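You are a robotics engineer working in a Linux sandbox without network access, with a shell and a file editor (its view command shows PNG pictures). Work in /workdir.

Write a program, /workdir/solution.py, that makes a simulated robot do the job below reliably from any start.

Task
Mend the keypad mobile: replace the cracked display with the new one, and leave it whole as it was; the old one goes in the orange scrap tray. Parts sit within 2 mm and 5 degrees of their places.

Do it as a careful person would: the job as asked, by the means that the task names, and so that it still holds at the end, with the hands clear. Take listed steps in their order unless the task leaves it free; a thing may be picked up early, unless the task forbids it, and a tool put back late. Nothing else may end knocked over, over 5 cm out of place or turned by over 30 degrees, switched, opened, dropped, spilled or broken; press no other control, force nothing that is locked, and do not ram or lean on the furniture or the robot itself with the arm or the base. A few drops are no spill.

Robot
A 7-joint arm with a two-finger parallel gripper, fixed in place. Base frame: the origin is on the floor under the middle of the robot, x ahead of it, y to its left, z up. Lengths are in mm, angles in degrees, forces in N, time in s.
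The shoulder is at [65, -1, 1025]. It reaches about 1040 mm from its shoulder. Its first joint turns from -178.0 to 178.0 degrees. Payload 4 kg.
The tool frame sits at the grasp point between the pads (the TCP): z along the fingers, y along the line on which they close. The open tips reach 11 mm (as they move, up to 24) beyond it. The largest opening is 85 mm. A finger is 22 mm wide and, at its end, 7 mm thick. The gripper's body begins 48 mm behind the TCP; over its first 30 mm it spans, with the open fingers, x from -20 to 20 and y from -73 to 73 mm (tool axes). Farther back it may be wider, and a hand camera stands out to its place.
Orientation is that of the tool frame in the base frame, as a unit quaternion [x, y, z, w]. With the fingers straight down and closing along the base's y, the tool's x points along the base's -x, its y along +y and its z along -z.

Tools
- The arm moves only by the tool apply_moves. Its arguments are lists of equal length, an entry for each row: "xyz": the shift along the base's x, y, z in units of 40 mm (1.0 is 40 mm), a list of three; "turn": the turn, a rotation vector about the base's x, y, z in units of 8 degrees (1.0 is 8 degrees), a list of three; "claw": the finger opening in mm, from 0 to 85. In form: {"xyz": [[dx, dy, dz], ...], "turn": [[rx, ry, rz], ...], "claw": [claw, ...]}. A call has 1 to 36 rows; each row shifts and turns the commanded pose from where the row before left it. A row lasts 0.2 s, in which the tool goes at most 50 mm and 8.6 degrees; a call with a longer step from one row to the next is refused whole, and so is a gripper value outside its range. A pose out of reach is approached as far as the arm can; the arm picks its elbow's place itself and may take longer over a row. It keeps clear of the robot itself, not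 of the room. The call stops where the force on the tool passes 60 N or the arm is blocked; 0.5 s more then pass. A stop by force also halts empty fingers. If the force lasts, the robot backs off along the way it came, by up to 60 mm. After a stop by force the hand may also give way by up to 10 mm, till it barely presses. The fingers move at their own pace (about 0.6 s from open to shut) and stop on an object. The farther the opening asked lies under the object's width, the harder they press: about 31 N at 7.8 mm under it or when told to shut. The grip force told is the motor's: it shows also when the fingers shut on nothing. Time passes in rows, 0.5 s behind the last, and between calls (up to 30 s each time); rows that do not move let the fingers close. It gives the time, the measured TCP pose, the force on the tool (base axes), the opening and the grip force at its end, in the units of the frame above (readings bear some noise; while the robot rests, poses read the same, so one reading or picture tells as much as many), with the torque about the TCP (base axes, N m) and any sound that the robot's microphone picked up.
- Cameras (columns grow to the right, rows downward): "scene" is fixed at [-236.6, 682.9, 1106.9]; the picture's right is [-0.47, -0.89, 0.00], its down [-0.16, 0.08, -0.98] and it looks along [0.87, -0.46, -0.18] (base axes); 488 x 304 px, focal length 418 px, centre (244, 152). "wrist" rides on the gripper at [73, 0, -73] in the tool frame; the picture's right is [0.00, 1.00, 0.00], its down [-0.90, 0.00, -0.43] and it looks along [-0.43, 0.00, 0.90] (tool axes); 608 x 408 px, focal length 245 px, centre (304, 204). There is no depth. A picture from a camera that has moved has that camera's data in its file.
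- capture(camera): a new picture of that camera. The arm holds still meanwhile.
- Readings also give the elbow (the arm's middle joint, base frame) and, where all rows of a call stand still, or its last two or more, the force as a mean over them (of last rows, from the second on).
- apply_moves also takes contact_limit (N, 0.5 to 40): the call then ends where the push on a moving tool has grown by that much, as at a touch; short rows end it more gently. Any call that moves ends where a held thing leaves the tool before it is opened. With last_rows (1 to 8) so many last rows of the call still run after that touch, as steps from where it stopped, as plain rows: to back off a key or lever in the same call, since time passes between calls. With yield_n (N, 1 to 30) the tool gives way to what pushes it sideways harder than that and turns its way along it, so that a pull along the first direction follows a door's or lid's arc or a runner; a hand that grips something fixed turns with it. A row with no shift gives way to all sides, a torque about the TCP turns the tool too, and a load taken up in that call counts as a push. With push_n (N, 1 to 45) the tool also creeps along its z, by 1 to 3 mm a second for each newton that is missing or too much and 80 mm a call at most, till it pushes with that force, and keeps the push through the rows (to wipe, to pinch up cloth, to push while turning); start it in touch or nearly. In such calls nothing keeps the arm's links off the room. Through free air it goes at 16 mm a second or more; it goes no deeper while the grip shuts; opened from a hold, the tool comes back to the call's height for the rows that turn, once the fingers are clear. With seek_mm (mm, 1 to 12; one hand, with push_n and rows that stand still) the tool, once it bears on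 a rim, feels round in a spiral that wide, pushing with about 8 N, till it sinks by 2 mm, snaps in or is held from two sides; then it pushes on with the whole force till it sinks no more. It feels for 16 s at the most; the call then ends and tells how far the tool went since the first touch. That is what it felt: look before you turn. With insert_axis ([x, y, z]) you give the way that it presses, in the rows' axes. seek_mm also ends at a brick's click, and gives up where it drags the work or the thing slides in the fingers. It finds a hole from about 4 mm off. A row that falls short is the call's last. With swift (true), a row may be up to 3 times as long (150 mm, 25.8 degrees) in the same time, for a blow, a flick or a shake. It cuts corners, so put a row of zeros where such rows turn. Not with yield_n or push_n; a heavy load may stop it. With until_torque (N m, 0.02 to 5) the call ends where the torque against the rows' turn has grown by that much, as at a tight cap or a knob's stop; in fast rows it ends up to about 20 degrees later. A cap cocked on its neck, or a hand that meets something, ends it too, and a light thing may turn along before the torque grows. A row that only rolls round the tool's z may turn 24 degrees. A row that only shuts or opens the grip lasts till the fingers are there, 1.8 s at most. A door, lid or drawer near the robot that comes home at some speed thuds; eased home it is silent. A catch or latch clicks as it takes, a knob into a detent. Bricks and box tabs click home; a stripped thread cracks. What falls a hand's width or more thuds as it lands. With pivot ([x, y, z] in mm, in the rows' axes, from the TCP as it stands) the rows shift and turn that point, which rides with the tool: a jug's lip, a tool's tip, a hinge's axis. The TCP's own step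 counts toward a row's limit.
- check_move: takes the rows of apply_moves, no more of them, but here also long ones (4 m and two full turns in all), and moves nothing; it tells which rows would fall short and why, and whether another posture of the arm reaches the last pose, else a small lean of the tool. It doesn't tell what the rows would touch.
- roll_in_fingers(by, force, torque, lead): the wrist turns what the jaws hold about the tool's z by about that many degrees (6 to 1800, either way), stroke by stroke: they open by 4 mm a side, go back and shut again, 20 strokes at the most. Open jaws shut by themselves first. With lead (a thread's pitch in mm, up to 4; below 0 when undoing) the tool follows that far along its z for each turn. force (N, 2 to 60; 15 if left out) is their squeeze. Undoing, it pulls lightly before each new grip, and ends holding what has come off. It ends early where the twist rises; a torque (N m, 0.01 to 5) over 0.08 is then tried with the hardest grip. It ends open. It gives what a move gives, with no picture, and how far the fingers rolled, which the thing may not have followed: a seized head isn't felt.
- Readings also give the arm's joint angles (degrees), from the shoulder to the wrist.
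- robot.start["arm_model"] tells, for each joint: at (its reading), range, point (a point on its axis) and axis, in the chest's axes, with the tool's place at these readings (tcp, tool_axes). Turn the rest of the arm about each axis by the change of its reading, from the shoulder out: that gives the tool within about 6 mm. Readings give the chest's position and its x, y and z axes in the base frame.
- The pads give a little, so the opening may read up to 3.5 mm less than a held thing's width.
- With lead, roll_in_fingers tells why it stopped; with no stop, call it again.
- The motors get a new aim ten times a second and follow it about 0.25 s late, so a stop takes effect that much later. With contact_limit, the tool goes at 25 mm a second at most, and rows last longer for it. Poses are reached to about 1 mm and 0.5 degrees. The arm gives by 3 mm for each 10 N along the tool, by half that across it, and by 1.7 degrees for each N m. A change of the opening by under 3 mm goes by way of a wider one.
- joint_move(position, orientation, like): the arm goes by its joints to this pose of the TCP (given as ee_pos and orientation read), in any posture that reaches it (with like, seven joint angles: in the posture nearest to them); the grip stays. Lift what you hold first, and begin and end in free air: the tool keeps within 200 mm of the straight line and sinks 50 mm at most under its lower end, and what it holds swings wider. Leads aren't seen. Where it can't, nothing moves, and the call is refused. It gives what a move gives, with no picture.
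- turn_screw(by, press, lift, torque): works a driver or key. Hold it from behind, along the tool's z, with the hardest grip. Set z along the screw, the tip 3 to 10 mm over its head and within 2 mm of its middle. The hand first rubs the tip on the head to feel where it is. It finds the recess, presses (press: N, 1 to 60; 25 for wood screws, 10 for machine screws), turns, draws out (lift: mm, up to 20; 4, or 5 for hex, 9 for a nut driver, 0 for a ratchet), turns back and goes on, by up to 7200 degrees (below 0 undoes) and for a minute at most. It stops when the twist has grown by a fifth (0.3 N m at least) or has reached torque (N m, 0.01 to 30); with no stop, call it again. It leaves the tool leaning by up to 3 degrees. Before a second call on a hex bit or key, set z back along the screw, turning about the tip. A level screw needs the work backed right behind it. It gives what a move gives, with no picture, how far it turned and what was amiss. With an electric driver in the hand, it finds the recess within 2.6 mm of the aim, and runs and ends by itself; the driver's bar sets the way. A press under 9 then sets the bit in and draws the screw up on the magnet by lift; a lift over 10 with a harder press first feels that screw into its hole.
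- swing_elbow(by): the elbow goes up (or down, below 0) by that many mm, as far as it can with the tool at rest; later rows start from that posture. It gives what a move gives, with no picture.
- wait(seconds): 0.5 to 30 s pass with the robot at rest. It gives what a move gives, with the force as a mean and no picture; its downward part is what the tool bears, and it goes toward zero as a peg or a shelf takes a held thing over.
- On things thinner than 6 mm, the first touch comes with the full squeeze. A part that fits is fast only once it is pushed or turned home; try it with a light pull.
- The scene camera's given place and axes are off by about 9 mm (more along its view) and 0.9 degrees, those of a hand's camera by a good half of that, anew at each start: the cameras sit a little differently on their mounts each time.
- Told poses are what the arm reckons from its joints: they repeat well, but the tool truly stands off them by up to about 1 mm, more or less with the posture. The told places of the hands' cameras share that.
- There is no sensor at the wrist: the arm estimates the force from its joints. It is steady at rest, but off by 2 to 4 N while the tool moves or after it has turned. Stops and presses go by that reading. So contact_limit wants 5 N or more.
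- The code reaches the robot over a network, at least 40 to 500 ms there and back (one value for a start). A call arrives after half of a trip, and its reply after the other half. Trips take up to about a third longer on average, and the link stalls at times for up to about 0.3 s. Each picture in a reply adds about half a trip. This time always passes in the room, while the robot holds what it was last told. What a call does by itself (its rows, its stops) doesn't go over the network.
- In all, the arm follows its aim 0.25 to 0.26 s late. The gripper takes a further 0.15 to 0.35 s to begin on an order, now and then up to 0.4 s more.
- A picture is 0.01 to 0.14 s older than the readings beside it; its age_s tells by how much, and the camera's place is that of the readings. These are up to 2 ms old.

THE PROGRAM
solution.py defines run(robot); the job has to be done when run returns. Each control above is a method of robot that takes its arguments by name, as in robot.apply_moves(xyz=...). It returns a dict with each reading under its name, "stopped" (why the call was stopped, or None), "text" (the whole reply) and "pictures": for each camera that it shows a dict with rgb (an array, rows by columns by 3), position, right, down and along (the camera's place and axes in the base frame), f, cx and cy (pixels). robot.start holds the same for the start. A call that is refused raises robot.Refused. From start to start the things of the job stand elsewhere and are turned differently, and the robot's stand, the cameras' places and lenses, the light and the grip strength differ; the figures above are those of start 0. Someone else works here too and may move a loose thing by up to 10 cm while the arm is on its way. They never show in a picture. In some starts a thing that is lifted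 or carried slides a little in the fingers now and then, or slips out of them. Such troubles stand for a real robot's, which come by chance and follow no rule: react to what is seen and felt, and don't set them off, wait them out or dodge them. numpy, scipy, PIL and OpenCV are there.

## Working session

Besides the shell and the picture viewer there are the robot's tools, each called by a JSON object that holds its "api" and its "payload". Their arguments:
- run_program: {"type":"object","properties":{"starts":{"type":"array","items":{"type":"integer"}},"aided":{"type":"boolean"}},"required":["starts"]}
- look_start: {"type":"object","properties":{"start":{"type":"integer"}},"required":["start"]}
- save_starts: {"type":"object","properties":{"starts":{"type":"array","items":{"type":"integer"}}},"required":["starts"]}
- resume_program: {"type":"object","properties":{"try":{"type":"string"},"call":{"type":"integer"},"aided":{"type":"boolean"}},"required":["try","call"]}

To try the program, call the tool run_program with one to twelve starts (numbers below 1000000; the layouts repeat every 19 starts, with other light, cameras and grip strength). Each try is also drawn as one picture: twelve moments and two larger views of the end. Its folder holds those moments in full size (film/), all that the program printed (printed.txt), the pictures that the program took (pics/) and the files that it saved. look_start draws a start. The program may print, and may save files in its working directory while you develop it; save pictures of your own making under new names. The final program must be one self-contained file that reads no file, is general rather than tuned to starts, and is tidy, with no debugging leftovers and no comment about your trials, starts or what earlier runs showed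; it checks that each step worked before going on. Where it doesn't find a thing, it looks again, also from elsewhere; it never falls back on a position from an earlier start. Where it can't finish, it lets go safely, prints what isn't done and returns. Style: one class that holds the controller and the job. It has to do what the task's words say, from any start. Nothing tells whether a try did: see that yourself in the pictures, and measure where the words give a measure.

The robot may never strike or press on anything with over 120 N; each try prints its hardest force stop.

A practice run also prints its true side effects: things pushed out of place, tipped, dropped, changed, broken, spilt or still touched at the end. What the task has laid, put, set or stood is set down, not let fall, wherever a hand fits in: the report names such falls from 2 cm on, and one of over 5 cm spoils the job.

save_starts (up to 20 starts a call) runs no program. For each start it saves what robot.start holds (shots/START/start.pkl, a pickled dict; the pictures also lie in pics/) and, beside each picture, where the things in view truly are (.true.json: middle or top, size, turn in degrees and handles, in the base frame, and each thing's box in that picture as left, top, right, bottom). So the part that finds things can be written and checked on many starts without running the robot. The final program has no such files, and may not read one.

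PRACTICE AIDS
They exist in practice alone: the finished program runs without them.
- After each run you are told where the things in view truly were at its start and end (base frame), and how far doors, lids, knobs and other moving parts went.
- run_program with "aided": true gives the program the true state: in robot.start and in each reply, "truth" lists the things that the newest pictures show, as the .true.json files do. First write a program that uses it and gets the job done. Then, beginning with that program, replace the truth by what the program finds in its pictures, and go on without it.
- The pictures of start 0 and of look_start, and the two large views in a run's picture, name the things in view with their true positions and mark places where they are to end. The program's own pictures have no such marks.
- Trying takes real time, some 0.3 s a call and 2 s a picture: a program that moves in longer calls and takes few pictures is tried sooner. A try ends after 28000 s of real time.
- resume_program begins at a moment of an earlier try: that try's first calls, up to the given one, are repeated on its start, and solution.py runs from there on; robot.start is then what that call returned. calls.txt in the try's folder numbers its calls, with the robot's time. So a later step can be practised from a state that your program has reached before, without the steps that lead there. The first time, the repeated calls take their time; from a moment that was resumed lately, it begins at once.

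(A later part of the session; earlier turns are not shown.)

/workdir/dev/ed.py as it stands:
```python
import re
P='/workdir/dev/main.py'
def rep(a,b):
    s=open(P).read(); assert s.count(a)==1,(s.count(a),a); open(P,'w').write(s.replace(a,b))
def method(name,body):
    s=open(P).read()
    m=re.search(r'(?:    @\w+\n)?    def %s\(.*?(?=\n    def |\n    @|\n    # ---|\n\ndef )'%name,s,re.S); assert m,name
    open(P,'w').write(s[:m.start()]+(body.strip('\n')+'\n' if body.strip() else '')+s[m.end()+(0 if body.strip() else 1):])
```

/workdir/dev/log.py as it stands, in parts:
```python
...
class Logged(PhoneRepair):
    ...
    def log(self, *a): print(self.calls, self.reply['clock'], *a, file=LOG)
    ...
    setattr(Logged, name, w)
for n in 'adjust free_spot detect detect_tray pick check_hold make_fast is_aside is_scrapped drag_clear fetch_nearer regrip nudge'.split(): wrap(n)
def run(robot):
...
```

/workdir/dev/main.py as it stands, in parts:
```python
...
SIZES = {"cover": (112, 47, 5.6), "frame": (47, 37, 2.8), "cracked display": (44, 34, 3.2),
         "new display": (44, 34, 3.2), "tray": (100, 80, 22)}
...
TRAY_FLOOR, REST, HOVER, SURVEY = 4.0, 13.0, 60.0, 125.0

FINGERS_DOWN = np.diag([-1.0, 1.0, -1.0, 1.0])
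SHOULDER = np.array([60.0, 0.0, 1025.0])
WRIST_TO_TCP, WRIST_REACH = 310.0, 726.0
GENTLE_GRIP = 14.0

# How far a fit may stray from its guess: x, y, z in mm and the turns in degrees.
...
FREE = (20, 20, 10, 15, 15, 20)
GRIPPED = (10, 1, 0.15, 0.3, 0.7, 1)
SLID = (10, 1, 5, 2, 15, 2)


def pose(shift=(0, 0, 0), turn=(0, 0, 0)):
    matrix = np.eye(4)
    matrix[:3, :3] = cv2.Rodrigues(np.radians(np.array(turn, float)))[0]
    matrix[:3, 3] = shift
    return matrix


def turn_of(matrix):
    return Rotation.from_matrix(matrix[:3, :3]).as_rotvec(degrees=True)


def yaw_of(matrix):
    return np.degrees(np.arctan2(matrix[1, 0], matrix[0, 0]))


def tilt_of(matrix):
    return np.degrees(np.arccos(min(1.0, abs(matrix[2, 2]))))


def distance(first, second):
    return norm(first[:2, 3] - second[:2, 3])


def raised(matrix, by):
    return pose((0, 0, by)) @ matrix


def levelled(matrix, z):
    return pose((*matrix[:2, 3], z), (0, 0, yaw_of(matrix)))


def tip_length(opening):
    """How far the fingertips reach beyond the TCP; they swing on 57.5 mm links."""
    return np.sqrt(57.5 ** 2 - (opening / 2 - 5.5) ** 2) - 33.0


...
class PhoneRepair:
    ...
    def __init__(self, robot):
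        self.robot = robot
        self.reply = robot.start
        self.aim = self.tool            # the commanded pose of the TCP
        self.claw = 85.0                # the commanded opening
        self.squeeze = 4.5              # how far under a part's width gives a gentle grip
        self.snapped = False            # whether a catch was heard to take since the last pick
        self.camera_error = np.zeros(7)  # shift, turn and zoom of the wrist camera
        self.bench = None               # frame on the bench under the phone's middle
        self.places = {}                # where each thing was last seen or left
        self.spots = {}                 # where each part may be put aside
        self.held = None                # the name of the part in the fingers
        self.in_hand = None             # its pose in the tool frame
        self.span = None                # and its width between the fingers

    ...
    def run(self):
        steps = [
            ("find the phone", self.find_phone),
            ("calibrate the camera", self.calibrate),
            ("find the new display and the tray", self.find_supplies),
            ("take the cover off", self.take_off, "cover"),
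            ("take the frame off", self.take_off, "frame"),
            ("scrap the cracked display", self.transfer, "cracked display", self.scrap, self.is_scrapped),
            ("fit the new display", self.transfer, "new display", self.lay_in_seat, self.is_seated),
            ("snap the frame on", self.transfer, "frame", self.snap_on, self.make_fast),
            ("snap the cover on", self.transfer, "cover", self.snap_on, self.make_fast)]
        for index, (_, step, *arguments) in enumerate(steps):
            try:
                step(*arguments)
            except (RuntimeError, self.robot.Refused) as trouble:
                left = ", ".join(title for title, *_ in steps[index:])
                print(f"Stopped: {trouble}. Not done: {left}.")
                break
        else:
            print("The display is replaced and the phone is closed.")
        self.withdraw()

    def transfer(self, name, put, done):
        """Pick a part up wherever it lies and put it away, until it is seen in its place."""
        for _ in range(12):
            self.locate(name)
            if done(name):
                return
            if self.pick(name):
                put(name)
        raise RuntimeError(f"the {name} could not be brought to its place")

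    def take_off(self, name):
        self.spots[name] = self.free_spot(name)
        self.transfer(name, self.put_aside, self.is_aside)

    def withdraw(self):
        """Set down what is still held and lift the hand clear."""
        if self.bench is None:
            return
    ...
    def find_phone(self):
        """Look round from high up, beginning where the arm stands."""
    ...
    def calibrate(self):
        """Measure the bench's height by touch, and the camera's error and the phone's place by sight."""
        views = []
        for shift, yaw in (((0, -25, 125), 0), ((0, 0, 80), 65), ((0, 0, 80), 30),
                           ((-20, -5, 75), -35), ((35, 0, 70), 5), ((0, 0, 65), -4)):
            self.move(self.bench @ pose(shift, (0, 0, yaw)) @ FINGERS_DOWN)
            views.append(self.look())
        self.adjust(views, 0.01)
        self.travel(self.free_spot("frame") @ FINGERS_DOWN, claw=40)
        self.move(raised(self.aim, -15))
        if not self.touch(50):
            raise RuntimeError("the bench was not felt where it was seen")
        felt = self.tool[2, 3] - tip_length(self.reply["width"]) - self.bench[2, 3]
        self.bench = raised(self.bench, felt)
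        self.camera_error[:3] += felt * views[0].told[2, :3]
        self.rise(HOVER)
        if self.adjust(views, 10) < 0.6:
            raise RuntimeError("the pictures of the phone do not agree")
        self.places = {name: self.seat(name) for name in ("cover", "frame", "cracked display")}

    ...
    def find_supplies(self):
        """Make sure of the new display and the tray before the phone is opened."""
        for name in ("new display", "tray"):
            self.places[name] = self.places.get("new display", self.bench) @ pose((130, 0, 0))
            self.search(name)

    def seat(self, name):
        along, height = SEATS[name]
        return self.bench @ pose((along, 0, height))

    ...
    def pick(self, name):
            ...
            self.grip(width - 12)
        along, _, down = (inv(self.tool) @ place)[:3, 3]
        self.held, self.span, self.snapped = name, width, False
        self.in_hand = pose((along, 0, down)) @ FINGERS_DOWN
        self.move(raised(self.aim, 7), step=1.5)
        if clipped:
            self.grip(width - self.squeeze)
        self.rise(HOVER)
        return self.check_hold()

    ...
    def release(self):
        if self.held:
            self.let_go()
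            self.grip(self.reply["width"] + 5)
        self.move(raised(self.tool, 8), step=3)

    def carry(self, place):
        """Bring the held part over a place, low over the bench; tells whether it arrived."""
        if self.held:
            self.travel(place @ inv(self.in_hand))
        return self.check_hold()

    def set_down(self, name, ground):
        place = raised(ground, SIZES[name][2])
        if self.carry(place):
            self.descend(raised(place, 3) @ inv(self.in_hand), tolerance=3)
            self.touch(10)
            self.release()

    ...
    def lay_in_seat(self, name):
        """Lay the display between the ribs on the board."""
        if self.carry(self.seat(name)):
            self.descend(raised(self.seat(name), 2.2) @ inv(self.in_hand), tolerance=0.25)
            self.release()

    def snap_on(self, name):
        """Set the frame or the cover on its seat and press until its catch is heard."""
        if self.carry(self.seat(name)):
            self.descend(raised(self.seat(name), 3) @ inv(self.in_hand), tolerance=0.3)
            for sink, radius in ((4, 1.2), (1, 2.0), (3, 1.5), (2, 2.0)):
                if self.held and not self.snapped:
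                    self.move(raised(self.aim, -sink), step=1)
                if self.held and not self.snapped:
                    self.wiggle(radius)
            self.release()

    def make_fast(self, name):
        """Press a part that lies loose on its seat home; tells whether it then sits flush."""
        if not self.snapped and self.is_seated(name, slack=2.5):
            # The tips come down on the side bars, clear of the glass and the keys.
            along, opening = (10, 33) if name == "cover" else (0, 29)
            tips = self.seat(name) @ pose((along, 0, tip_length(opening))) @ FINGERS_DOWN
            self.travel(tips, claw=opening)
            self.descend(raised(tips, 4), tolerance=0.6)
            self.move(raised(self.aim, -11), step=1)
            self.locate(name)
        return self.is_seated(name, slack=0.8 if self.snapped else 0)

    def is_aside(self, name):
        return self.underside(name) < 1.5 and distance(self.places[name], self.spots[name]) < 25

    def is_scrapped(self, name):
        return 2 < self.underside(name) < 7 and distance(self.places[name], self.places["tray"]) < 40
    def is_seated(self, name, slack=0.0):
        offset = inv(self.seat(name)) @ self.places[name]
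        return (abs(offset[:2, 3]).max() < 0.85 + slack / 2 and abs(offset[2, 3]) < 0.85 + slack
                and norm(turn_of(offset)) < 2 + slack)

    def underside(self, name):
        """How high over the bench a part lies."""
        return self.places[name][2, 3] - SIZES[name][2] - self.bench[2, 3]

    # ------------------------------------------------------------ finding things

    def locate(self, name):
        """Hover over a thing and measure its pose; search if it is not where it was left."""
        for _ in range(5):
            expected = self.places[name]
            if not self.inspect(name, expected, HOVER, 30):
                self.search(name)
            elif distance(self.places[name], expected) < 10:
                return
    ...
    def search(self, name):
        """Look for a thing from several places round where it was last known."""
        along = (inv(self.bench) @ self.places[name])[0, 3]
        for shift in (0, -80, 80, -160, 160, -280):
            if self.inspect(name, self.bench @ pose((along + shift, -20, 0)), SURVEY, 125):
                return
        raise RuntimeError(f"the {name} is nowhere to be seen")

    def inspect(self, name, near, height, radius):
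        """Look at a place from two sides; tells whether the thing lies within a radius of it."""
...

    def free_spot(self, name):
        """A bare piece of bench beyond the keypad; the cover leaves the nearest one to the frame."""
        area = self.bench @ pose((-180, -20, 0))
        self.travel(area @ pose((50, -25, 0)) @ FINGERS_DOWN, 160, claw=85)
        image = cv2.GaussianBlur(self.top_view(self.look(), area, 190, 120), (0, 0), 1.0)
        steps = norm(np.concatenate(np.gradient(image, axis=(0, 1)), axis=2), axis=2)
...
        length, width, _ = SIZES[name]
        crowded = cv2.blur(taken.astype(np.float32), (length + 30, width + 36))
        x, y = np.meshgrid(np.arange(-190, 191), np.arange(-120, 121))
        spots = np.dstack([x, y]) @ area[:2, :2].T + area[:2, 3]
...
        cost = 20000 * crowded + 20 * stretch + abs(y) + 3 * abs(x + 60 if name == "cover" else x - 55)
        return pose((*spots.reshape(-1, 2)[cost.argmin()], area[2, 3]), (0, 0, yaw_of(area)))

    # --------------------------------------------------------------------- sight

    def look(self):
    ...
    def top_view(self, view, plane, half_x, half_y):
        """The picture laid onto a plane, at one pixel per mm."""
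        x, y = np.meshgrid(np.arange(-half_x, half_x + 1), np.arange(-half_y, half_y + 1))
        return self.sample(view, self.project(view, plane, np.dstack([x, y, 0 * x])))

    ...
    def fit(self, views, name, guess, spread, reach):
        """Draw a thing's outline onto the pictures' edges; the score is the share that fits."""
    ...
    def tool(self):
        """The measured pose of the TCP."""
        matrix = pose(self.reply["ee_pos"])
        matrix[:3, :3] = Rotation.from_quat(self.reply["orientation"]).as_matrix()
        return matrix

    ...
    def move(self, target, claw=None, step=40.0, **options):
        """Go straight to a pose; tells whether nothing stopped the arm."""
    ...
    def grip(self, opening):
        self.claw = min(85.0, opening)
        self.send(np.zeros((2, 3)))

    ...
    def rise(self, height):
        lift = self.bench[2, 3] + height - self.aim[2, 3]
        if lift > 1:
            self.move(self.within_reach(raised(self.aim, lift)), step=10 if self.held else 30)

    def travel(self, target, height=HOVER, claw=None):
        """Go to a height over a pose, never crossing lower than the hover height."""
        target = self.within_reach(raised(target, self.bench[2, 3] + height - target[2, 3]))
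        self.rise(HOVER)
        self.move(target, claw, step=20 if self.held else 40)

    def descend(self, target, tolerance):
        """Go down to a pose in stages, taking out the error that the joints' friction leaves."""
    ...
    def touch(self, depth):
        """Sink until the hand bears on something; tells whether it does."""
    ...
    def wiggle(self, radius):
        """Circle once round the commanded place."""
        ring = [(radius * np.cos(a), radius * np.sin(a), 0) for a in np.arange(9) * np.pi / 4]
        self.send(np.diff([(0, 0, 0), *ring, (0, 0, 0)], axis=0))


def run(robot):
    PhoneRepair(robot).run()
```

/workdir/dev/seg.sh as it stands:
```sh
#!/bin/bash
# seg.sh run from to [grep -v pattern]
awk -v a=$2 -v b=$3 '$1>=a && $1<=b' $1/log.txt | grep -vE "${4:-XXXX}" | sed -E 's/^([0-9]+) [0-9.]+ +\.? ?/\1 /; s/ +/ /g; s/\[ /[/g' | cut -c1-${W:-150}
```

```bash
cd /workdir; cat > dev/sum.py <<'E'
import sys,re
for r in sys.argv[1:]:
    o=[]
    for l in open(r+'/log.txt'):
        n=l.split()[0]
        if m:=re.search(r'PICK (\w+).* -> (\w)',l): o.append(f"{n}:{m[1][:3]}{'+' if m[2]=='T' else '-MISS'}")
        elif 'left the' in l: o.append(n+':SLIP@'+l.split()[3].split('/',1)[-1])
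        elif 'out of reach' in l: o.append(n+':REACH')
        elif m:=re.search(r'(DETECT\S*) ?(\w*).* -> None',l): o.append(n+':LOST')
        elif m:=re.search(r'(DRAG|TURN_OVER|REGRIP)',l): o.append(n+':'+m[1])
        elif re.search(r'\. make_fast \[',l): o.append(n+':PRESS')
        if m:=re.search(r'heard: ([a-z, ]*)',l): o.append(m[1].strip()+('~' if 'wiggle' in l else ''))
    print(r.split('/')[-1],' '.join(o))
E
python3 dev/sum.py runs/013_*
```

```text
013_start11 pop 49:cov+ pop 79:fra+ 105:cra+ 106:SLIP@inspect/travel 130:new+ 159:fra+ snap~ 186:cov+ snap~
013_start12 pop 49:cov+ pop 82:fra+ 108:cra+ 139:new+ 171:fra+ snap 203:cov+ snap
013_start13 28:LOST pop 53:cov+ pop 83:fra+ 109:cra+ 110:SLIP@inspect/travel 121:LOST 125:LOST 129:LOST 133:LOST 137:LOST 141:LOST 145:LOST
013_start14 pop 49:cov+ pop 80:fra+ 106:cra+ 137:new+ 171:fra+ 198:PRESS 214:fra+ snap 234:REACH 235:REACH 236:fra-MISS 238:REACH 240:REACH 242:REACH 243:REACH 244:fra-MISS 246:REACH 248:REACH 250:REACH 251:REACH 252:fra-MISS 254:REACH 256:REACH 258:REACH 259:REACH 260:fra-MISS 262:REACH 264:REACH 266:REACH 267:REACH 268:fra-MISS 270:REACH 272:REACH 274:REACH 275:REACH 276:fra-MISS 278:REACH 280:REACH 282:REACH 283:REACH 284:fra-MISS 286:REACH 288:REACH 290:REACH 291:REACH 292:fra-MISS 294:REACH 296:REACH 298:REACH 299:REACH 300:fra-MISS 302:REACH 304:REACH 306:REACH 307:REACH 308:fra-MISS 309:REACH
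013_start15 pop 50:cov+ pop 80:fra+ 109:cra+ 140:new+ 166:SLIP@grip 167:fra-MISS 181:fra+ snap~ pop 206:PRESS snap 225:cov+ snap~
013_start16 pop 50:cov+ pop 81:fra+ 107:cra+ 137:new+ 166:fra-MISS 180:fra+ snap~ 188:SLIP@release 207:cov+ snap
013_start19 pop 50:cov+ pop 82:fra+ 108:cra+ 138:new+ 166:fra+ snap 196:cov+ snap~
013_start2 pop 55:cov+ pop 86:fra+ 112:cra+ 142:new+ 171:fra+ snap 199:cov+ snap~
013_start20 pop 51:cov+ pop 81:fra+ 109:cra+ 140:new+ 165:fra+ snap 196:cov+ snap
013_start8 pop 49:cov+ pop 80:fra+ 108:cra+ 138:new+ 165:fra+ snap 192:cov+ snap~
```

```bash
cd /workdir && dev/seg.sh runs/013_start11 103 116 "descend"; echo; dev/seg.sh runs/013_start13 106 121 "descend"; echo; dev/seg.sh runs/013_start19 196 215 "descend|inspect"; echo; dev/seg.sh runs/013_start14 150 234 "descend|inspect"
```

```text
103 pick [25.6 0.3 53.3 0.3 -0.0 0.3] F [-0.3 0.0 -0.9] w 34.0 13.5
104 pick/rise [25.7 -0.1 59.8 0.1 0.0 0.3] F [-0.8 1.1 -0.2] w 34.0 13.7
105 TRUE cracked [26.8 0.1 38.4] yaw 0.0 tilt 0 [836.0, 839.0]
105 CHECK_HOLD -> True in hand [0.5 0.3 -21.1 -0.0 -0.6 0.2] score [0.86] 46
105 PICK cracked display -> True
106 locate/inspect/travel [303.5 -5.6 60.4 0.1 -0.2 -0.3] F [1.3 -0.3 -0.1] w 27.5 0.1 stopped in row 16: the held thing left the tool; the commanded 
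107 TRUE cracked [285.6 -4.8 6.4] yaw 0.0 tilt 0 [804.0, 807.0]
108 locate/inspect/travel [295.5 -3.9 60.0 0.1 0.0 0.4] F [1.4 1.7 0.1] w 70.0 0.1
109 DETECT_TRAY -> [298.1 -5.0 22.0 0.0 0.0 0.0]
109 CHECK_HOLD -> False in hand [0.5 0.3 -21.1 -0.0 -0.6 0.2] score [] 0
110 locate/inspect/travel [363.8 -3.7 59.7 0.1 0.1 0.4] F [-1.2 -0.8 0.4] w 70.0 0.0
112 locate/inspect/travel [300.9 -3.8 60.6 0.1 0.0 0.3] F [-0.5 0.8 1.2] w 70.0 0.1
113 DETECT cracked display -> [284.8 -5.3 7.2 0.0 -0.0 0.2] score [0.78] 75 free [284.8 -5.3 8.2 0.3 -0.8 0.0]
114 locate/inspect/travel [344.8 -3.8 60.4 0.0 0.3 0.3] F [-0.1 -0.2 0.2] w 70.0 0.1
116 locate/inspect/travel [281.9 -4.2 59.8 0.0 0.0 0.3] F [0.4 0.6 1.0] w 70.0 0.0

106 pick/grip [25.6 -0.0 48.2 0.0 -0.4 0.1] F [2.3 -3.0 1.8] w 34.0 12.1
107 pick [25.8 0.1 52.6 0.0 -0.4 0.1] F [1.0 -0.4 -1.5] w 34.0 12.6
108 pick/rise [26.4 0.4 59.0 0.0 -0.4 0.0] F [1.4 -1.1 -1.5] w 34.0 11.9
109 TRUE cracked [26.8 0.4 37.0] yaw 0.0 tilt 0 [835.0, 838.0]
109 CHECK_HOLD -> True in hand [0.3 0.4 -21.0 0.0 -0.5 -0.1] score [0.88] 46
109 PICK cracked display -> True
110 locate/inspect/travel [221.6 -4.7 60.1 0.0 -0.4 0.0] F [1.0 -1.6 -1.3] w 29.5 0.0 stopped in row 12: the held thing left the tool; the commanded p
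111 TRUE new [163.9 -5.7 15.0] yaw -24.0 tilt 0 [813.0, 816.0]
111 TRUE cracked [207.8 -8.7 10.0] yaw -11.0 tilt 23 [800.0, 821.0]
112 locate/inspect/travel [294.3 -5.9 59.1 0.0 0.0 0.3] F [0.4 -1.3 -1.4] w 70.4 0.0
113 DETECT_TRAY -> [298.2 -5.0 22.0 0.0 0.0 0.0]
113 CHECK_HOLD -> False in hand [0.3 0.4 -21.0 0.0 -0.5 -0.1] score [] 0
114 locate/inspect/travel [282.0 -3.7 59.8 -0.1 -0.3 0.2] F [1.3 -2.1 -0.7] w 70.4 0.1
116 locate/inspect/travel [219.5 -3.9 58.7 -0.1 -0.4 0.2] F [2.0 -1.1 -2.5] w 70.4 0.1
117 DETECT cracked display -> [205.4 -7.4 13.6 0.9 17.4 -11.7] score [0.6] 74 free [205.4 -7.4 13.6 0.9 17.4 -11.7]
118 locate/inspect/travel [264.4 -19.7 59.1 0.2 0.2 -11.8] F [-0.1 -2.5 -0.8] w 70.4 0.0
120 locate/inspect/travel [202.1 -7.3 59.7 0.2 -0.2 -11.8] F [2.3 -2.1 -1.3] w 70.4 0.1
121 DETECT cracked display -> None score [0.69] 74 free [163.5 -5.9 15.7 4.6 -2.2 -23.5]

196 TRUE cover [-189.0 -19.4 42.6] yaw 0.0 tilt 0 [839.0, 845.0]
196 CHECK_HOLD -> True in hand [-0.3 0.2 -16.4 -0.0 -0.2 0.4] score [0.93] 46
196 PICK cover -> True
197 snap_on/carry/travel [-0.3 -2.1 60.2 0.1 0.4 -0.2] F [-3.0 0.9 -1.7] w 47.2 13.9
198 TRUE cover [0.5 -1.6 42.6] yaw 0.0 tilt 0 [839.0, 845.0]
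198 CHECK_HOLD -> True in hand [0.5 0.2 -16.1 0.0 -0.7 0.4] score [0.93] 46
202 snap_on [-0.4 -0.1 46.9 0.3 0.5 -0.7] F [1.6 0.8 4.3] w 47.2 13.7
203 snap_on/wiggle [0.0 0.1 46.4 0.2 0.6 -0.7] F [1.0 0.4 5.0] w 47.2 14.3 heard: snap
204 snap_on/release/grip [-0.3 -0.8 44.4 0.2 0.6 -0.7] F [1.4 0.6 1.4] w 52.4 0.1
205 snap_on/release [-0.7 -2.3 53.0 0.2 0.6 -0.7] F [1.8 0.7 1.7] w 52.4 0.2
208 TRUE cover [0.5 1.3 28.6] yaw 0.0 tilt 0 [825.0, 831.0]
210 DETECT cover -> [0.0 0.6 29.6 0.0 -0.0 -0.3] score [0.94] 3 free [-0.1 0.5 30.2 0.5 0.0 -0.3]
210 MAKE_FAST cover -> True
211 withdraw/rise [0.0 -1.3 125.7 0.0 0.3 -0.2] F [0.3 2.1 1.7] w 70.5 0.1

152 lay_in_seat/release/grip [25.7 -0.2 48.9 -0.0 1.0 -0.6] F [-0.9 -0.5 -0.7] w 39.2 0.1
153 lay_in_seat/release [25.6 -1.1 57.0 -0.0 1.0 -0.6] F [-1.5 1.3 -1.5] w 39.2 0.1
156 TRUE new [26.1 -0.5 26.1] yaw 0.0 tilt 0 [824.0, 827.0]
158 DETECT new display -> [26.2 -0.1 27.2 0.0 -0.0 0.3] score [0.7] 3 free [26.1 -0.1 27.3 0.2 -1.4 0.2]
162 DETECT frame -> [-98.0 -65.0 2.8 -0.0 -0.0 0.3] score [0.75] 3 free [-98.3 -65.0 3.6 -0.2 -0.4 0.3]
162 MAKE_FAST frame -> False
163 pick/travel [-97.8 -65.2 59.6 -0.4 0.1 0.4] F [-1.0 0.2 -0.2] w 44.3 0.0
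167 pick [-98.4 -65.2 22.0 -0.4 0.1 0.4] F [0.4 -0.7 0.8] w 44.3 0.1
168 pick/grip [-98.2 -64.8 23.1 -0.0 0.1 -0.1] F [0.9 -1.2 2.8] w 37.3 13.8
169 pick [-98.1 -65.6 28.9 -0.2 0.2 -0.1] F [0.1 -0.4 -0.3] w 37.3 13.6
170 pick/rise [-98.2 -65.7 60.0 -0.0 0.1 -0.1] F [-0.3 -0.7 -1.9] w 37.3 13.4
171 TRUE frame [-97.2 -66.0 38.1] yaw 0.0 tilt 0 [837.0, 840.0]
171 CHECK_HOLD -> True in hand [0.2 0.3 -20.2 -0.0 -0.7 0.5] score [0.89] 46
171 PICK frame -> True
172 snap_on/carry/travel [25.6 -0.7 59.4 -0.1 0.9 -0.6] F [1.0 -1.6 -0.7] w 37.3 13.5
173 TRUE frame [26.1 -1.9 38.1] yaw 0.0 tilt 1 [836.0, 839.0]
173 CHECK_HOLD -> True in hand [0.6 -0.6 -20.2 0.0 -0.9 0.7] score [0.82] 46
178 snap_on [25.7 0.7 50.7 -0.0 0.7 -0.6] F [-0.5 -2.3 5.7] w 37.3 13.7
179 snap_on/wiggle [25.3 2.2 50.7 -0.0 1.0 -0.8] F [0.5 -0.5 5.5] w 37.3 13.4
180 snap_on [25.3 2.2 50.7 0.0 0.9 -0.8] F [-0.0 -1.1 7.4] w 37.3 14.0
181 snap_on/wiggle [26.0 2.2 50.5 -0.2 1.0 -1.0] F [0.4 0.6 6.4] w 36.7 13.4
182 snap_on [25.9 2.3 50.3 -0.2 1.0 -0.8] F [0.6 -0.5 11.3] w 36.7 14.1
183 snap_on/wiggle [25.4 2.8 49.9 -0.3 1.0 -0.8] F [0.1 -0.1 12.3] w 36.7 14.4
184 snap_on [25.4 2.8 49.8 -0.3 1.0 -0.8] F [0.5 -1.1 15.2] w 36.7 14.0
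185 snap_on/wiggle [25.4 2.8 49.7 -0.3 1.0 -0.8] F [0.6 -1.0 15.3] w 36.7 14.3
186 snap_on/release/grip [25.4 2.5 50.3 -0.3 1.1 -0.8] F [0.4 1.3 1.0] w 41.6 0.1
187 snap_on/release [25.6 1.0 58.1 -0.3 1.1 -0.8] F [-0.4 1.3 -0.2] w 41.6 0.1
190 TRUE frame [26.1 2.4 28.1] yaw 0.0 tilt 4 [825.0, 830.0]
192 DETECT frame -> [25.3 2.0 29.3 -3.4 -0.5 -0.2] score [0.61] 74 free [25.3 2.0 29.3 -3.3 -0.5 -0.2]
193 make_fast/travel [25.9 -1.0 59.5 -0.2 0.3 -0.2] F [0.7 0.6 -0.5] w 28.9 0.0
198 make_fast [26.2 0.5 53.3 -0.3 0.2 -0.2] F [0.5 -2.7 14.6] w 29.7 3.0
201 TRUE frame [25.4 1.7 29.1] yaw 0.0 tilt 1 [827.0, 830.0]
203 DETECT frame -> [25.3 1.4 30.3 0.5 -2.4 0.0] score [0.62] 74 free [25.3 1.4 30.3 0.5 -2.4 0.0]
203 MAKE_FAST frame -> False
204 pick/travel [24.0 0.3 59.8 0.1 -2.2 0.0] F [-1.3 0.8 0.1] w 43.5 0.1
210 pick [24.7 0.8 48.2 0.1 -2.2 0.0] F [0.3 -0.5 -1.3] w 43.5 0.0
211 pick/grip [24.9 0.6 49.1 0.1 -2.2 0.0] F [0.9 -1.4 -0.2] w 37.3 15.3
212 pick [24.3 1.4 56.6 0.3 -2.2 0.0] F [0.8 -0.0 -0.4] w 37.3 15.9
213 pick/rise [24.2 0.6 59.4 0.1 -2.2 0.0] F [0.2 -0.9 0.2] w 37.3 15.7
214 TRUE new [26.8 -1.2 26.1] yaw 0.0 tilt 0 [824.0, 827.0]
214 TRUE frame [25.4 0.3 40.1] yaw 1.0 tilt 1 [838.0, 841.0]
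214 CHECK_HOLD -> True in hand [0.6 0.3 -18.7 -0.1 0.8 0.9] score [0.8] 46
214 PICK frame -> True
215 snap_on/carry/travel [24.6 -1.3 58.9 -0.0 -0.9 -0.8] F [-0.5 -0.3 0.9] w 37.3 15.6
216 TRUE frame [25.4 -1.2 39.1] yaw 0.0 tilt 2 [837.0, 842.0]
216 CHECK_HOLD -> True in hand [0.8 0.4 -18.8 -0.2 1.0 1.0] score [0.82] 46
226 snap_on [25.1 -0.7 47.3 -0.0 -0.9 -1.3] F [0.3 -1.3 4.6] w 37.3 15.8 heard: snap
227 snap_on/release/grip [24.7 -0.8 46.6 -0.0 -0.9 -1.3] F [0.3 -0.0 2.6] w 42.4 0.1
228 snap_on/release [24.5 -1.0 54.9 -0.3 -0.6 -1.3] F [-0.4 0.3 -1.0] w 42.4 0.0
231 TRUE new [26.1 -0.5 26.1] yaw 0.0 tilt 0 [824.0, 827.0]
231 TRUE frame [26.8 -1.2 27.1] yaw -1.0 tilt 0 [825.0, 828.0]
233 DETECT frame -> [29.7 -0.9 27.8 -0.0 0.0 179.5] score [0.63] 75 free [29.8 -0.9 26.7 2.4 0.9 179.5]
233 MAKE_FAST frame -> False
234 pick/travel [30.4 -1.2 58.6 -0.1 -0.2 138.1] F [0.7 0.3 5.9] w 44.3 0.1 out of reach, approached as far as the arm can: row 19 (row 19: joint 7 at
```

```bash
cd /workdir && dev/seg.sh runs/013_start15 158 212 "inspect|descend"; echo; dev/seg.sh runs/013_start16 157 195 "inspect|snap_on/descend"
```

```text
160 DETECT frame -> [-100.5 -65.6 2.8 0.0 -0.0 -0.0] score [0.89] 3 free [-100.5 -65.6 2.9 1.1 -0.5 0.0]
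160 MAKE_FAST frame -> False
161 pick/travel [-100.6 -66.7 59.0 -0.1 0.5 0.4] F [2.0 0.6 0.6] w 44.4 0.0
165 pick [-100.2 -65.3 22.0 -0.1 0.5 -0.1] F [-1.2 -1.3 1.2] w 44.4 0.1
166 pick/grip [-100.8 -65.6 25.9 0.0 0.3 -0.0] F [-0.9 -1.2 -0.8] w 32.6 0.0 stopped in row 2: the held thing left the tool; the commanded pose is now
167 pick/grip [-100.8 -65.6 25.9 0.0 0.3 -0.0] F [-0.9 -1.5 -0.7] w 44.4 0.0
167 PICK frame -> False
170 TRUE frame [-100.4 -59.3 1.1] yaw 1.0 tilt 0 [800.0, 803.0]
172 DETECT frame -> [-101.1 -62.2 2.8 0.0 -0.0 0.9] score [0.67] 3 free [-101.3 -62.3 2.9 1.7 -1.2 1.0]
172 MAKE_FAST frame -> False
173 pick/travel [-101.5 -62.3 59.9 0.1 0.0 1.0] F [-2.3 0.6 -0.7] w 44.4 0.1
177 pick [-100.6 -62.0 21.9 0.1 0.0 1.0] F [-0.4 0.6 1.4] w 44.4 0.0
178 pick/grip [-100.6 -61.4 22.8 -0.0 0.1 0.9] F [1.7 0.9 2.5] w 37.4 16.2
179 pick [-100.6 -62.2 29.1 0.1 0.0 1.0] F [0.4 0.9 -1.7] w 37.4 16.5
180 pick/rise [-100.8 -62.2 60.0 0.1 0.0 1.0] F [0.5 -0.8 -0.3] w 37.4 16.9
181 TRUE frame [-101.8 -62.2 39.1] yaw 1.0 tilt 0 [837.0, 840.0]
181 CHECK_HOLD -> True in hand [-0.7 -0.3 -20.0 0.0 -0.8 -0.0] score [0.88] 46
181 PICK frame -> True
182 snap_on/carry/travel [26.5 0.7 59.1 0.1 0.9 -0.0] F [0.4 -0.6 0.8] w 37.4 16.5
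183 TRUE frame [26.0 1.1 38.1] yaw 0.0 tilt 1 [836.0, 840.0]
183 CHECK_HOLD -> True in hand [0.0 -0.5 -19.9 0.0 -1.4 0.2] score [0.83] 46
187 snap_on [26.5 1.0 50.6 0.3 1.3 -0.6] F [-0.3 -2.0 6.9] w 37.4 16.6
188 snap_on/wiggle [26.4 1.3 50.6 0.3 1.3 -0.5] F [1.1 -2.0 5.7] w 37.4 16.3
189 snap_on [26.4 1.3 50.5 0.3 1.3 -0.5] F [0.6 -2.6 6.6] w 37.4 17.0
190 snap_on/wiggle [26.7 1.3 50.5 0.3 1.3 -0.5] F [1.5 -1.1 4.6] w 36.6 16.4
191 snap_on [26.6 1.3 50.1 0.3 1.1 -0.5] F [1.6 -2.7 9.4] w 36.6 17.2
192 snap_on/wiggle [26.6 1.5 50.2 0.0 1.4 -0.5] F [0.5 -2.2 10.0] w 36.6 16.8 heard: snap
193 snap_on/release/grip [26.5 1.6 50.3 -0.1 1.3 -0.5] F [-1.5 0.5 0.3] w 42.2 0.0 heard: pop
194 snap_on/release [26.1 1.3 58.8 -0.1 1.3 -0.5] F [0.1 -1.7 -1.3] w 42.2 0.1
197 TRUE frame [26.8 0.4 28.1] yaw 0.0 tilt 0 [827.0, 830.0]
199 DETECT frame -> [26.2 -0.3 29.7 0.9 -0.4 -0.2] score [0.82] 2 free [26.2 -0.3 29.7 0.9 -0.4 -0.2]
200 make_fast/travel [25.6 0.0 60.1 -0.0 0.1 -0.1] F [0.7 0.6 -1.3] w 28.9 0.1
206 make_fast [25.3 0.5 51.7 0.2 0.1 -0.1] F [-3.2 -1.0 10.8] w 28.9 0.1 heard: snap
209 TRUE frame [26.8 0.4 27.1] yaw 0.0 tilt 0 [825.0, 828.0]
211 DETECT frame -> [26.1 -0.1 27.8 0.0 -0.0 -0.1] score [0.79] 3 free [26.0 -0.2 28.6 0.5 -0.2 -0.2]
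211 MAKE_FAST frame -> True

157 pick/descend [-99.8 -66.9 27.2 -0.1 -0.0 0.2] F [1.3 -1.2 -1.6] w 44.4 0.0
158 pick/descend [-98.7 -66.6 26.0 -0.1 -0.0 0.2] F [1.0 -1.3 -0.8] w 44.4 0.0
159 pick/descend [-99.7 -67.7 24.5 -0.1 -0.0 0.2] F [0.6 -1.8 0.2] w 44.4 0.0
160 pick/descend [-98.6 -67.5 23.4 -0.1 -0.0 -0.3] F [0.3 -1.7 0.0] w 44.4 0.1
161 pick/descend [-99.9 -66.9 24.6 -0.1 -0.0 -0.3] F [-0.1 -1.9 0.0] w 44.4 0.1
162 pick/descend [-98.3 -67.5 23.0 -0.1 -0.0 -0.3] F [0.1 -1.4 1.0] w 44.4 0.2
163 pick/descend [-99.9 -66.9 24.5 -0.1 -0.0 0.2] F [0.8 -2.2 1.0] w 44.4 0.0
164 pick [-99.9 -66.9 22.1 -0.1 -0.0 0.2] F [0.9 -2.0 0.8] w 44.4 0.0
165 pick/grip [-100.5 -66.5 26.1 0.3 0.1 0.1] F [0.9 -3.6 6.0] w 33.1 2.1
166 pick/grip [-100.4 -66.4 26.4 0.3 0.1 0.1] F [1.1 -1.9 0.3] w 44.4 0.1
166 PICK frame -> False
169 TRUE frame [-99.1 -64.5 1.3] yaw 0.0 tilt 0 [800.0, 803.0]
171 DETECT frame -> [-99.8 -66.9 2.8 0.0 -0.0 0.1] score [0.67] 3 free [-100.0 -67.0 3.2 0.6 -1.4 0.1]
171 MAKE_FAST frame -> False
172 pick/travel [-99.4 -67.3 59.5 -0.1 -0.0 0.2] F [-0.9 -1.8 0.7] w 44.4 0.0
173 pick/descend [-100.4 -67.3 27.0 -0.1 -0.1 0.2] F [0.5 0.2 0.7] w 44.4 0.0
174 pick/descend [-99.2 -66.9 26.4 -0.1 -0.0 0.2] F [0.8 0.5 0.6] w 44.4 0.0
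175 pick/descend [-99.3 -66.7 23.7 -0.1 -0.1 0.2] F [0.8 0.3 1.6] w 44.4 0.1
176 pick [-99.5 -66.4 22.1 -0.1 -0.0 0.2] F [1.1 0.6 2.3] w 44.4 0.1
177 pick/grip [-99.5 -65.5 23.2 0.1 0.0 0.2] F [1.4 1.4 3.5] w 36.8 12.0
178 pick [-100.3 -66.4 28.9 0.0 0.0 0.2] F [2.0 3.0 -0.3] w 36.8 12.5
179 pick/rise [-100.2 -66.5 58.8 0.0 0.0 0.2] F [2.2 1.6 -1.7] w 36.8 12.2
180 TRUE frame [-99.8 -66.6 37.3] yaw 0.0 tilt 0 [835.0, 838.0]
180 CHECK_HOLD -> True in hand [-0.4 -0.0 -20.4 0.0 -0.9 -0.3] score [0.89] 46
180 PICK frame -> True
181 snap_on/carry/travel [26.8 0.1 58.8 -0.2 0.9 0.7] F [0.3 2.2 0.0] w 36.8 11.9
182 TRUE frame [26.5 -0.3 37.3] yaw 0.0 tilt 1 [835.0, 839.0]
182 CHECK_HOLD -> True in hand [-0.0 -0.2 -20.3 -0.0 -1.5 -0.3] score [0.8] 46
186 snap_on [26.1 0.6 50.6 0.1 1.3 0.1] F [1.8 -2.6 4.5] w 36.8 12.3
187 snap_on/wiggle [26.9 0.3 51.6 0.1 1.4 0.2] F [2.0 -3.0 8.3] w 32.8 1.0 heard: snap
188 snap_on/release [27.4 -0.5 55.5 -0.0 1.5 0.1] F [1.3 -0.1 0.3] w 32.5 0.1 stopped in row 4: the held thing left the tool; the commanded pose is no
191 TRUE new [26.5 -0.3 26.3] yaw -1.0 tilt 0 [824.0, 827.0]
191 TRUE frame [26.5 -0.3 27.3] yaw 0.0 tilt 0 [825.0, 828.0]
193 DETECT frame -> [26.0 0.5 27.8 0.0 0.0 -0.5] score [0.81] 3 free [26.0 0.4 29.0 -0.4 -1.0 -0.4]
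193 MAKE_FAST frame -> True
```

```bash
cd /workdir/dev && cp main.py main_v3.py && cat > /tmp/e.py <<'E'
import sys; sys.path.insert(0,'/workdir/dev')
from ed import *
rep('''GRIPPED = (10, 1, 0.15, 0.3, 0.7, 1)
SLID = (10, 1, 5, 2, 15, 2)
''','''GRIPPED = (10, 0.3, 0.02, 0.02, 0.02, 0.5)
SHIFTED = (10, 0.01, 0.02, 0.02, 0.02, 0.02)
SLID = (10, 0.01, 5, 0.02, 15, 0.02)
''')
rep('''GENTLE_GRIP = 14.0
''','''FINGER_WIDTH, GENTLE_GRIP = 22.0, 14.0
''')
rep('''        self.held = None                # the name''','''        self.overturned = {}            # whether each part lies on its face
        self.misses = 0                 # grasps in a row that took nothing
        self.held = None                # the name''')
method('transfer','''
    def transfer(self, name, put, done):
        """Pick a part up wherever it lies and put it away, until it is seen in its place."""
        for _ in range(20):
            self.locate(name)
            if done(name):
                return
            if self.misses % 3 == 2 and distance(self.places[name], self.seat(name)) > 25:
                self.drag(name)
            elif self.overturned.get(name) and name != "cracked display":
                self.turn_over(name)
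            elif self.grip_angle(name):
                self.lay_out(name, 0)
            elif self.pick(name):
                put(name)
        raise RuntimeError(f"the {name} could not be brought to its place")
''')
method('pick','''
    def pick(self, name, lean=0.0, along=0.0):
        """Grip a part by two opposite sides and lift it level; tells whether it came along."""
        place, angle, thickness = self.places[name], self.grip_angle(name), SIZES[name][2]
        span = SIZES[name][angle % 180 == 0]
        clipped = name in ("cover", "frame") and self.is_seated(name)
        # The rounded tips hold a thin part only if they reach down to its underside.
        if name == "cover":
            depth = thickness - (1.0 if clipped else -0.5)
        elif tilt_of(place) < 8 and REST - 2 < self.underside(name) < REST + 5:
            depth = thickness + 0.8
        else:
            depth = thickness + (2.3 if clipped or tilt_of(place) > 8 else 1.8)
        hold = place @ pose((along, 0, -depth), (0, 0, angle))
        slope = -np.degrees(np.arcsin(hold[2, 0]))
        lean += np.clip(slope, -30, 30) - slope
        corner = FINGER_WIDTH / 2 * abs(np.sin(np.radians(lean)))
        grasp = hold @ pose((0, 0, corner), (0, lean, 0)) @ pose((0, 0, tip_length(span))) @ FINGERS_DOWN

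        self.misses += 1
        self.travel(grasp, claw=span + 7)
        self.descend(raised(grasp, 3), tolerance=0.6)
        self.move(raised(self.aim, max(-4, grasp[2, 3] - self.tool[2, 3])))
        if norm(self.tool[:3, 3] - grasp[:3, 3]) > 3.5:
            return False
        self.grip(span - self.squeeze)
        if abs(self.reply["width"] - span) > 1.5:
            self.grip(span + 7)
            return False
        self.squeeze = np.clip(self.squeeze * GENTLE_GRIP / (self.reply["finger_force"] + 0.1), 2.8, 6)
        if clipped:
            self.grip(span - 12)
        self.held, self.span, self.snapped = name, span, False
        self.in_hand = inv(grasp) @ place
        self.in_hand[:3, 3] = (inv(self.tool) @ place)[:3, 3] * (1, 0, 1)
        self.move(raised(self.aim, 8), step=1.5)
        if self.held:
            self.misses = 0
            self.claw = span - self.squeeze
        return self.carry(levelled(place, 0))

    def grip_angle(self, name):
        """The hand's turn against a part: 0 or 180 takes it by its sides, 90 or 270 by its ends."""
        place = inv(self.bench) @ self.places[name]
        by_ends = abs(place[2, 1]) > max(0.12, 2 * abs(place[2, 0]))
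        if self.misses % 6 >= 3 and distance(self.places[name], self.seat(name)) > 25:
            by_ends = not by_ends
        angle = 90 if by_ends and name != "cover" else 0
        return angle if is_handy(yaw_of(place) + angle) else angle + 180
''')
rep('''def tip_length(opening):''','''def is_handy(heading):
    """Whether the wrist can be turned by this much from the phone's direction."""
    return (heading + 142) % 360 < 190


def tip_length(opening):''')
method('check_hold','''
    def check_hold(self, spread):
        """Whether the part is still in the fingers; measures anew how it sits there."""
        if not self.held:
            return False
        views = [self.look()]
        expected = self.tool @ self.in_hand
        best = self.fit(views, self.held, expected, spread, 3)
        others = [self.fit(views, self.held, expected @ pose((slide, 0, 0), (0, pitch, 0)), SLID, 4)
                  for slide in range(-12, 13, 3) for pitch in (-16, -8, 0, 8, 16)]
        other = max(others, key=lambda fit: fit.score)
        if other.score > best.score + 0.12:
            best = other
        self.in_hand = inv(self.tool) @ best.pose
        return True
''')
method('carry','''
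    def carry(self, place):
        """Bring the held part over a place, low over the bench; tells whether it arrived."""
        if self.held:
            self.travel(place @ inv(self.in_hand))
        return self.held is not None

    def carry_to_seat(self, name):
        return self.check_hold(GRIPPED) and self.carry(self.seat(name)) and self.check_hold(SHIFTED)
''')
rep('''        self.move(raised(self.tool, 8), step=3)''','''        self.move(raised(self.aim, 12), step=3)''')
rep('''        if self.carry(self.seat(name)):
            self.descend(raised(self.seat(name), 2.2)''','''        if self.carry_to_seat(name):
            self.descend(raised(self.seat(name), 2.2)''')
method('snap_on','''
    def snap_on(self, name):
        """Press the frame or the cover onto its seat, a little further aside each time it sticks."""
        if not self.carry_to_seat(name):
            return
        for x, y in ((0, 0), (0, -0.6), (0.7, 0), (-0.7, 0), (0, 0.6), (0, 0)):
            self.descend(self.seat(name) @ pose((x, y, 3.3)) @ inv(self.in_hand), tolerance=0.25)
            self.move(raised(self.aim, -5.5), step=1)
            if self.held and not self.snapped:
                self.wiggle(1.5)
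            if self.snapped or not self.held:
                break
        self.release()
''')
method('make_fast','''
    def make_fast(self, name):
        """Press a part that lies on its seat home; tells whether it then sits flush and latched."""
        if not self.is_seated(name, slack=2.5):
            return False
        # The tips come down on the side bars, clear of the glass and the keys.
        along, opening = (10, 33) if name == "cover" else (0, 29)
        tips = self.seat(name) @ pose((along, 0, tip_length(opening))) @ FINGERS_DOWN
        self.travel(tips, claw=opening)
        self.descend(raised(tips, 4), tolerance=0.6)
        self.move(raised(self.aim, -10), step=1)
        if not self.snapped:
            self.wiggle(2.0)
        self.locate(name)
        return self.snapped and self.is_seated(name, slack=0.6)
''')
rep('''    # ------------------------------------------------------------ finding things
''','''    # ------------------------------------------------------- parts that lie badly

    def lay_out(self, name, yaw):
        """Lay a part flat on a free piece of bench, turned as near to a yaw as the wrist allows."""
        self.spots[name] = self.free_spot(name)
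        angle = self.grip_angle(name)
        heading = np.clip((yaw + angle + 225) % 360 - 225, -150, 35)
        if self.pick(name):
            self.set_down(name, self.spots[name] @ pose(turn=(0, 0, heading - angle)))

    def turn_over(self, name):
        """Take a part with the hand leaning one way, and stand it past upright by leaning the other."""
        place = self.places[name]
        heading = yaw_of(inv(self.bench) @ place) + self.grip_angle(name)
        if not self.is_aside(name) or abs((heading + 225) % 360 - 180) > 20:
            self.lay_out(name, -45 - 180 * (self.grip_angle(name) == 180))
            return
        self.places[name] = place @ pose(turn=(0, 0, self.grip_angle(name)))
        half = SIZES[name][0] / 2
        if self.pick(name, lean=62, along=half - 14):
            standing = self.spots[name] @ pose((half, 0, 3), (0, -107, 0)) @ pose((half, 0, 0))
            target = standing @ inv(self.in_hand)
            self.move(raised(target, 20), step=10)
            self.descend(target, tolerance=2)
            self.release()

    def drag(self, name):
        """Draw a part that cannot be gripped down its slope, or else towards the robot."""
        place = self.places[name]
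        way = place[:2, 2] if tilt_of(place) > 5 else SHOULDER[:2] - place[:2, 3]
        start = place @ pose((27 if name == "cover" else 0, 0, 0))
        end = inv(self.bench) @ pose((*(45 * way / norm(way)), 0)) @ start
        end[1, 3] = np.clip(end[1, 3], *LANE)
        self.misses += 1
        self.travel(pose(start[:3, 3], (0, 0, yaw_of(self.bench))) @ FINGERS_DOWN, claw=0)
        if self.touch(45):
            shift = (self.bench @ end - start)[:3, 3]
            self.move(pose(shift) @ self.aim, step=4, contact_limit=15)
            self.places[name] = pose(0.7 * shift) @ place

    # ------------------------------------------------------------ finding things
''')
rep('''
FINGERS_DOWN = ''','''# The strip of bench, across the phone, in which the hand has room to work.
LANE = (-65.0, 15.0)

FINGERS_DOWN = ''')
rep('''        return self.underside(name) < 1.5 and distance(self.places[name], self.spots[name]) < 25''',
'''        return self.underside(name) < 1.5 and distance(self.places[name], self.spots.get(name, self.bench)) < 25''')
rep('''        views = []
        for shift in (85 - SIZES[name][0] / 2, 0):
            lookout = levelled(near, 0) @ pose((shift, 0, 0)) @ FINGERS_DOWN
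''','''        heading = yaw_of(inv(self.bench) @ near)
        over = pose(near[:3, 3], (0, 0, yaw_of(self.bench) + (heading if abs(heading) < 48 else 0)))
        views = []
        for shift in (85 - SIZES[name][0] / 2, 0):
            lookout = over @ pose((shift, 0, 0)) @ FINGERS_DOWN
''')
rep('''        self.rise(HOVER)
        self.move(target, claw, step''','''        self.rise(HOVER)
        if norm(turn_of(target @ inv(self.aim))) > 120:     # The short way round may be barred.
            self.move(pose(self.aim[:3, 3], (0, 0, yaw_of(self.bench) - 50)) @ FINGERS_DOWN)
        self.move(target, claw, step''')
method('free_spot','''
    def free_spot(self, name):
        """A bare piece of bench beyond the keypad; the cover leaves the nearest one to the frame."""
        area = self.bench @ pose((-185, -15, 0))
        self.travel(area @ pose((-10, -25, 0)) @ FINGERS_DOWN, 170, claw=85)
        image = cv2.GaussianBlur(self.top_view(self.look(), area, 190, 120), (0, 0), 1.0)
        steps = norm(np.concatenate(np.gradient(image, axis=(0, 1)), axis=2), axis=2)
        taken = (steps > 0.05 * norm(image, axis=2) + 1) | (image[..., 2] <= 0.98 * image[..., 0])
        length, width, _ = SIZES[name]
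        crowded = cv2.blur(taken.astype(np.float32), (length + 30, width + 36))
        x, y = np.meshgrid(np.arange(-190, 191), np.arange(-120, 121))
        spots = np.dstack([x, y]) @ area[:2, :2].T + area[:2, 3]
        stretch = np.maximum(norm(spots - SHOULDER[:2], axis=2) - 700, 0)
        cost = 20000 * crowded + 20 * stretch + 2 * abs(y) + 3 * abs(x - (-55 if name == "cover" else 60))
        return pose((*spots.reshape(-1, 2)[cost.argmin()], area[2, 3]), (0, 0, yaw_of(area)))
''')
E
python3 /tmp/e.py && python3 - <<'E'
s=open('/workdir/dev/log.py').read()
s=s.replace("drag_clear fetch_nearer regrip nudge","drag lay_out turn_over")
s=s.replace("def run(robot):\n    Logged(robot).run()","Job = Logged\ndef run(robot):\n    Job(robot).run()")
open('/workdir/dev/log.py','w').write(s)
E
cat > x1.py <<'E'

class Job(Logged):
    def run(self):
        self.find_phone(); self.calibrate(); self.find_supplies()
        for name in ('new display', 'frame'):
            if name == 'frame':
                self.take_off('cover')
            self.locate(name)
            self.turn_over(name)
            self.locate(name)
            self.turn_over(name)
            self.log(self.reply['joint angles'])
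            self.inspect(name, self.spots[name], HOVER, 30)
        self.withdraw()
E
cd /workdir; cat dev/main.py dev/log.py dev/x1.py > solution.py
```

```text
(no output)
```

{"api": "run_program", "payload": {"starts": [6,2,9], "aided": true}}

```text
start 6: the program ran to its end; ended at 188 s after 154 calls; force stops 0; side effects: none; picture: runs/014_start6/film.png
truly, at the start (base frame, mm): new display middle [510.0, 180.0, 815.0], turned -41.0 degrees; keypad phone middle [435.0, 322.0, 821.0], turned -45.0 degrees; black keypad middle [416.0, 341.0, 827.0], turned -45.0 degrees; red front cover middle [435.0, 322.0, 827.0], turned -45.0 degrees; cracked display middle [453.0, 303.0, 826.0], turned -45.0 degrees; scrap top [643.0, 106.0, 804.0], turned -45.0 degrees; display rest middle [510.0, 180.0, 806.0], turned -41.0 degrees; orange scrap tray middle [643.0, 106.0, 811.0], turned -45.0 degrees
truly, at the end (base frame, mm): new display middle [336.0, 400.0, 802.0], turned -90.0 degrees; keypad phone middle [435.0, 322.0, 821.0], turned -45.0 degrees; black keypad middle [416.0, 341.0, 827.0], turned -45.0 degrees; steel screen frame middle [303.0, 524.0, 801.0], turned 134.0 degrees; red front cover middle [255.0, 482.0, 803.0], turned -45.0 degrees; cracked display middle [453.0, 303.0, 826.0], turned -45.0 degrees; scrap top [643.0, 106.0, 804.0], turned -45.0 degrees; keypad phone leaflet middle [564.0, 408.0, 933.0], turned -44.0 degrees; scrap screen middle [262.0, 784.0, 820.0], turned -136.0 degrees; scrap phone middle [262.0, 784.0, 812.0], turned -138.0 degrees; scrap phone middle [265.0, 781.0, 804.0], turned -134.0 degrees; screen warmer middle [714.0, 559.0, 839.0], turned 135.0 degrees; display rest middle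 [510.0, 180.0, 806.0], turned -41.0 degrees; cracked phone middle [260.0, 946.0, 804.0], turned 142.0 degrees

start 2: the program ran to its end; ended at 215 s after 148 calls; force stops 0; side effects: none; picture: runs/014_start2/film.png
truly, at the start (base frame, mm): new display middle [663.0, 361.0, 815.0], turned -40.0 degrees; keypad phone middle [541.0, 499.0, 821.0], turned -45.0 degrees; black keypad middle [522.0, 518.0, 827.0], turned -45.0 degrees; red front cover middle [541.0, 499.0, 827.0], turned -45.0 degrees; cracked display middle [559.0, 480.0, 826.0], turned -45.0 degrees; scrap top [750.0, 283.0, 804.0], turned -45.0 degrees
truly, at the end (base frame, mm): new display middle [442.0, 576.0, 802.0], turned -90.0 degrees; keypad phone middle [541.0, 499.0, 821.0], turned -45.0 degrees; black keypad middle [522.0, 518.0, 827.0], turned -45.0 degrees; steel screen frame middle [403.0, 544.0, 801.0], turned 135.0 degrees; red front cover middle [343.0, 639.0, 803.0], turned -45.0 degrees; cracked display middle [559.0, 480.0, 826.0], turned -45.0 degrees; scrap top [750.0, 283.0, 804.0], turned -45.0 degrees; keypad phone leaflet middle [626.0, 631.0, 933.0], turned -45.0 degrees; display rest middle [663.0, 361.0, 806.0], turned -40.0 degrees; orange scrap tray middle [750.0, 283.0, 811.0], turned -45.0 degrees
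truly, parts that move: glass cleaner trigger turns from 0 (shut) to 20 (open) degrees: -0 at the start, -0 to -0 on the way, -0 at the end

start 9: the program ran to its end; ended at 184 s after 149 calls; force stops 0; side effects: none; picture: runs/014_start9/film.png
truly, at the start (base frame, mm): new display middle [449.0, 253.0, 815.0], turned -34.0 degrees; keypad phone middle [364.0, 392.0, 821.0], turned -45.0 degrees; black keypad middle [345.0, 412.0, 827.0], turned -45.0 degrees; red front cover middle [364.0, 392.0, 827.0], turned -45.0 degrees; cracked display middle [383.0, 374.0, 826.0], turned -45.0 degrees; scrap top [573.0, 177.0, 804.0], turned -45.0 degrees; keypad phone leaflet middle [476.0, 505.0, 933.0], turned -45.0 degrees
truly, at the end (base frame, mm): new display middle [265.0, 470.0, 802.0], turned -90.0 degrees; keypad phone middle [364.0, 392.0, 821.0], turned -45.0 degrees; black keypad middle [345.0, 412.0, 827.0], turned -45.0 degrees; steel screen frame middle [218.0, 611.0, 801.0], turned 137.0 degrees; red front cover middle [184.0, 551.0, 803.0], turned -45.0 degrees; cracked display middle [383.0, 374.0, 826.0], turned -45.0 degrees; scrap top [573.0, 177.0, 804.0], turned -45.0 degrees; scrap screen middle [194.0, 852.0, 817.0], turned -132.0 degrees; scrap screen middle [192.0, 855.0, 820.0], turned -136.0 degrees; scrap phone middle [192.0, 855.0, 812.0], turned -138.0 degrees; scrap phone middle [194.0, 852.0, 804.0], turned -134.0 degrees; keypad phone leaflet middle [499.0, 490.0, 933.0], turned -45.0 degrees; screen warmer middle [643.0, 629.0, 839.0], turned 135.0 degrees; cracked phone middle [190.0, 1016.0, 804.0], turned 142.0 degrees; display rest middle [449.0, 253.0, 806.0], turned -34.0 degrees
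```

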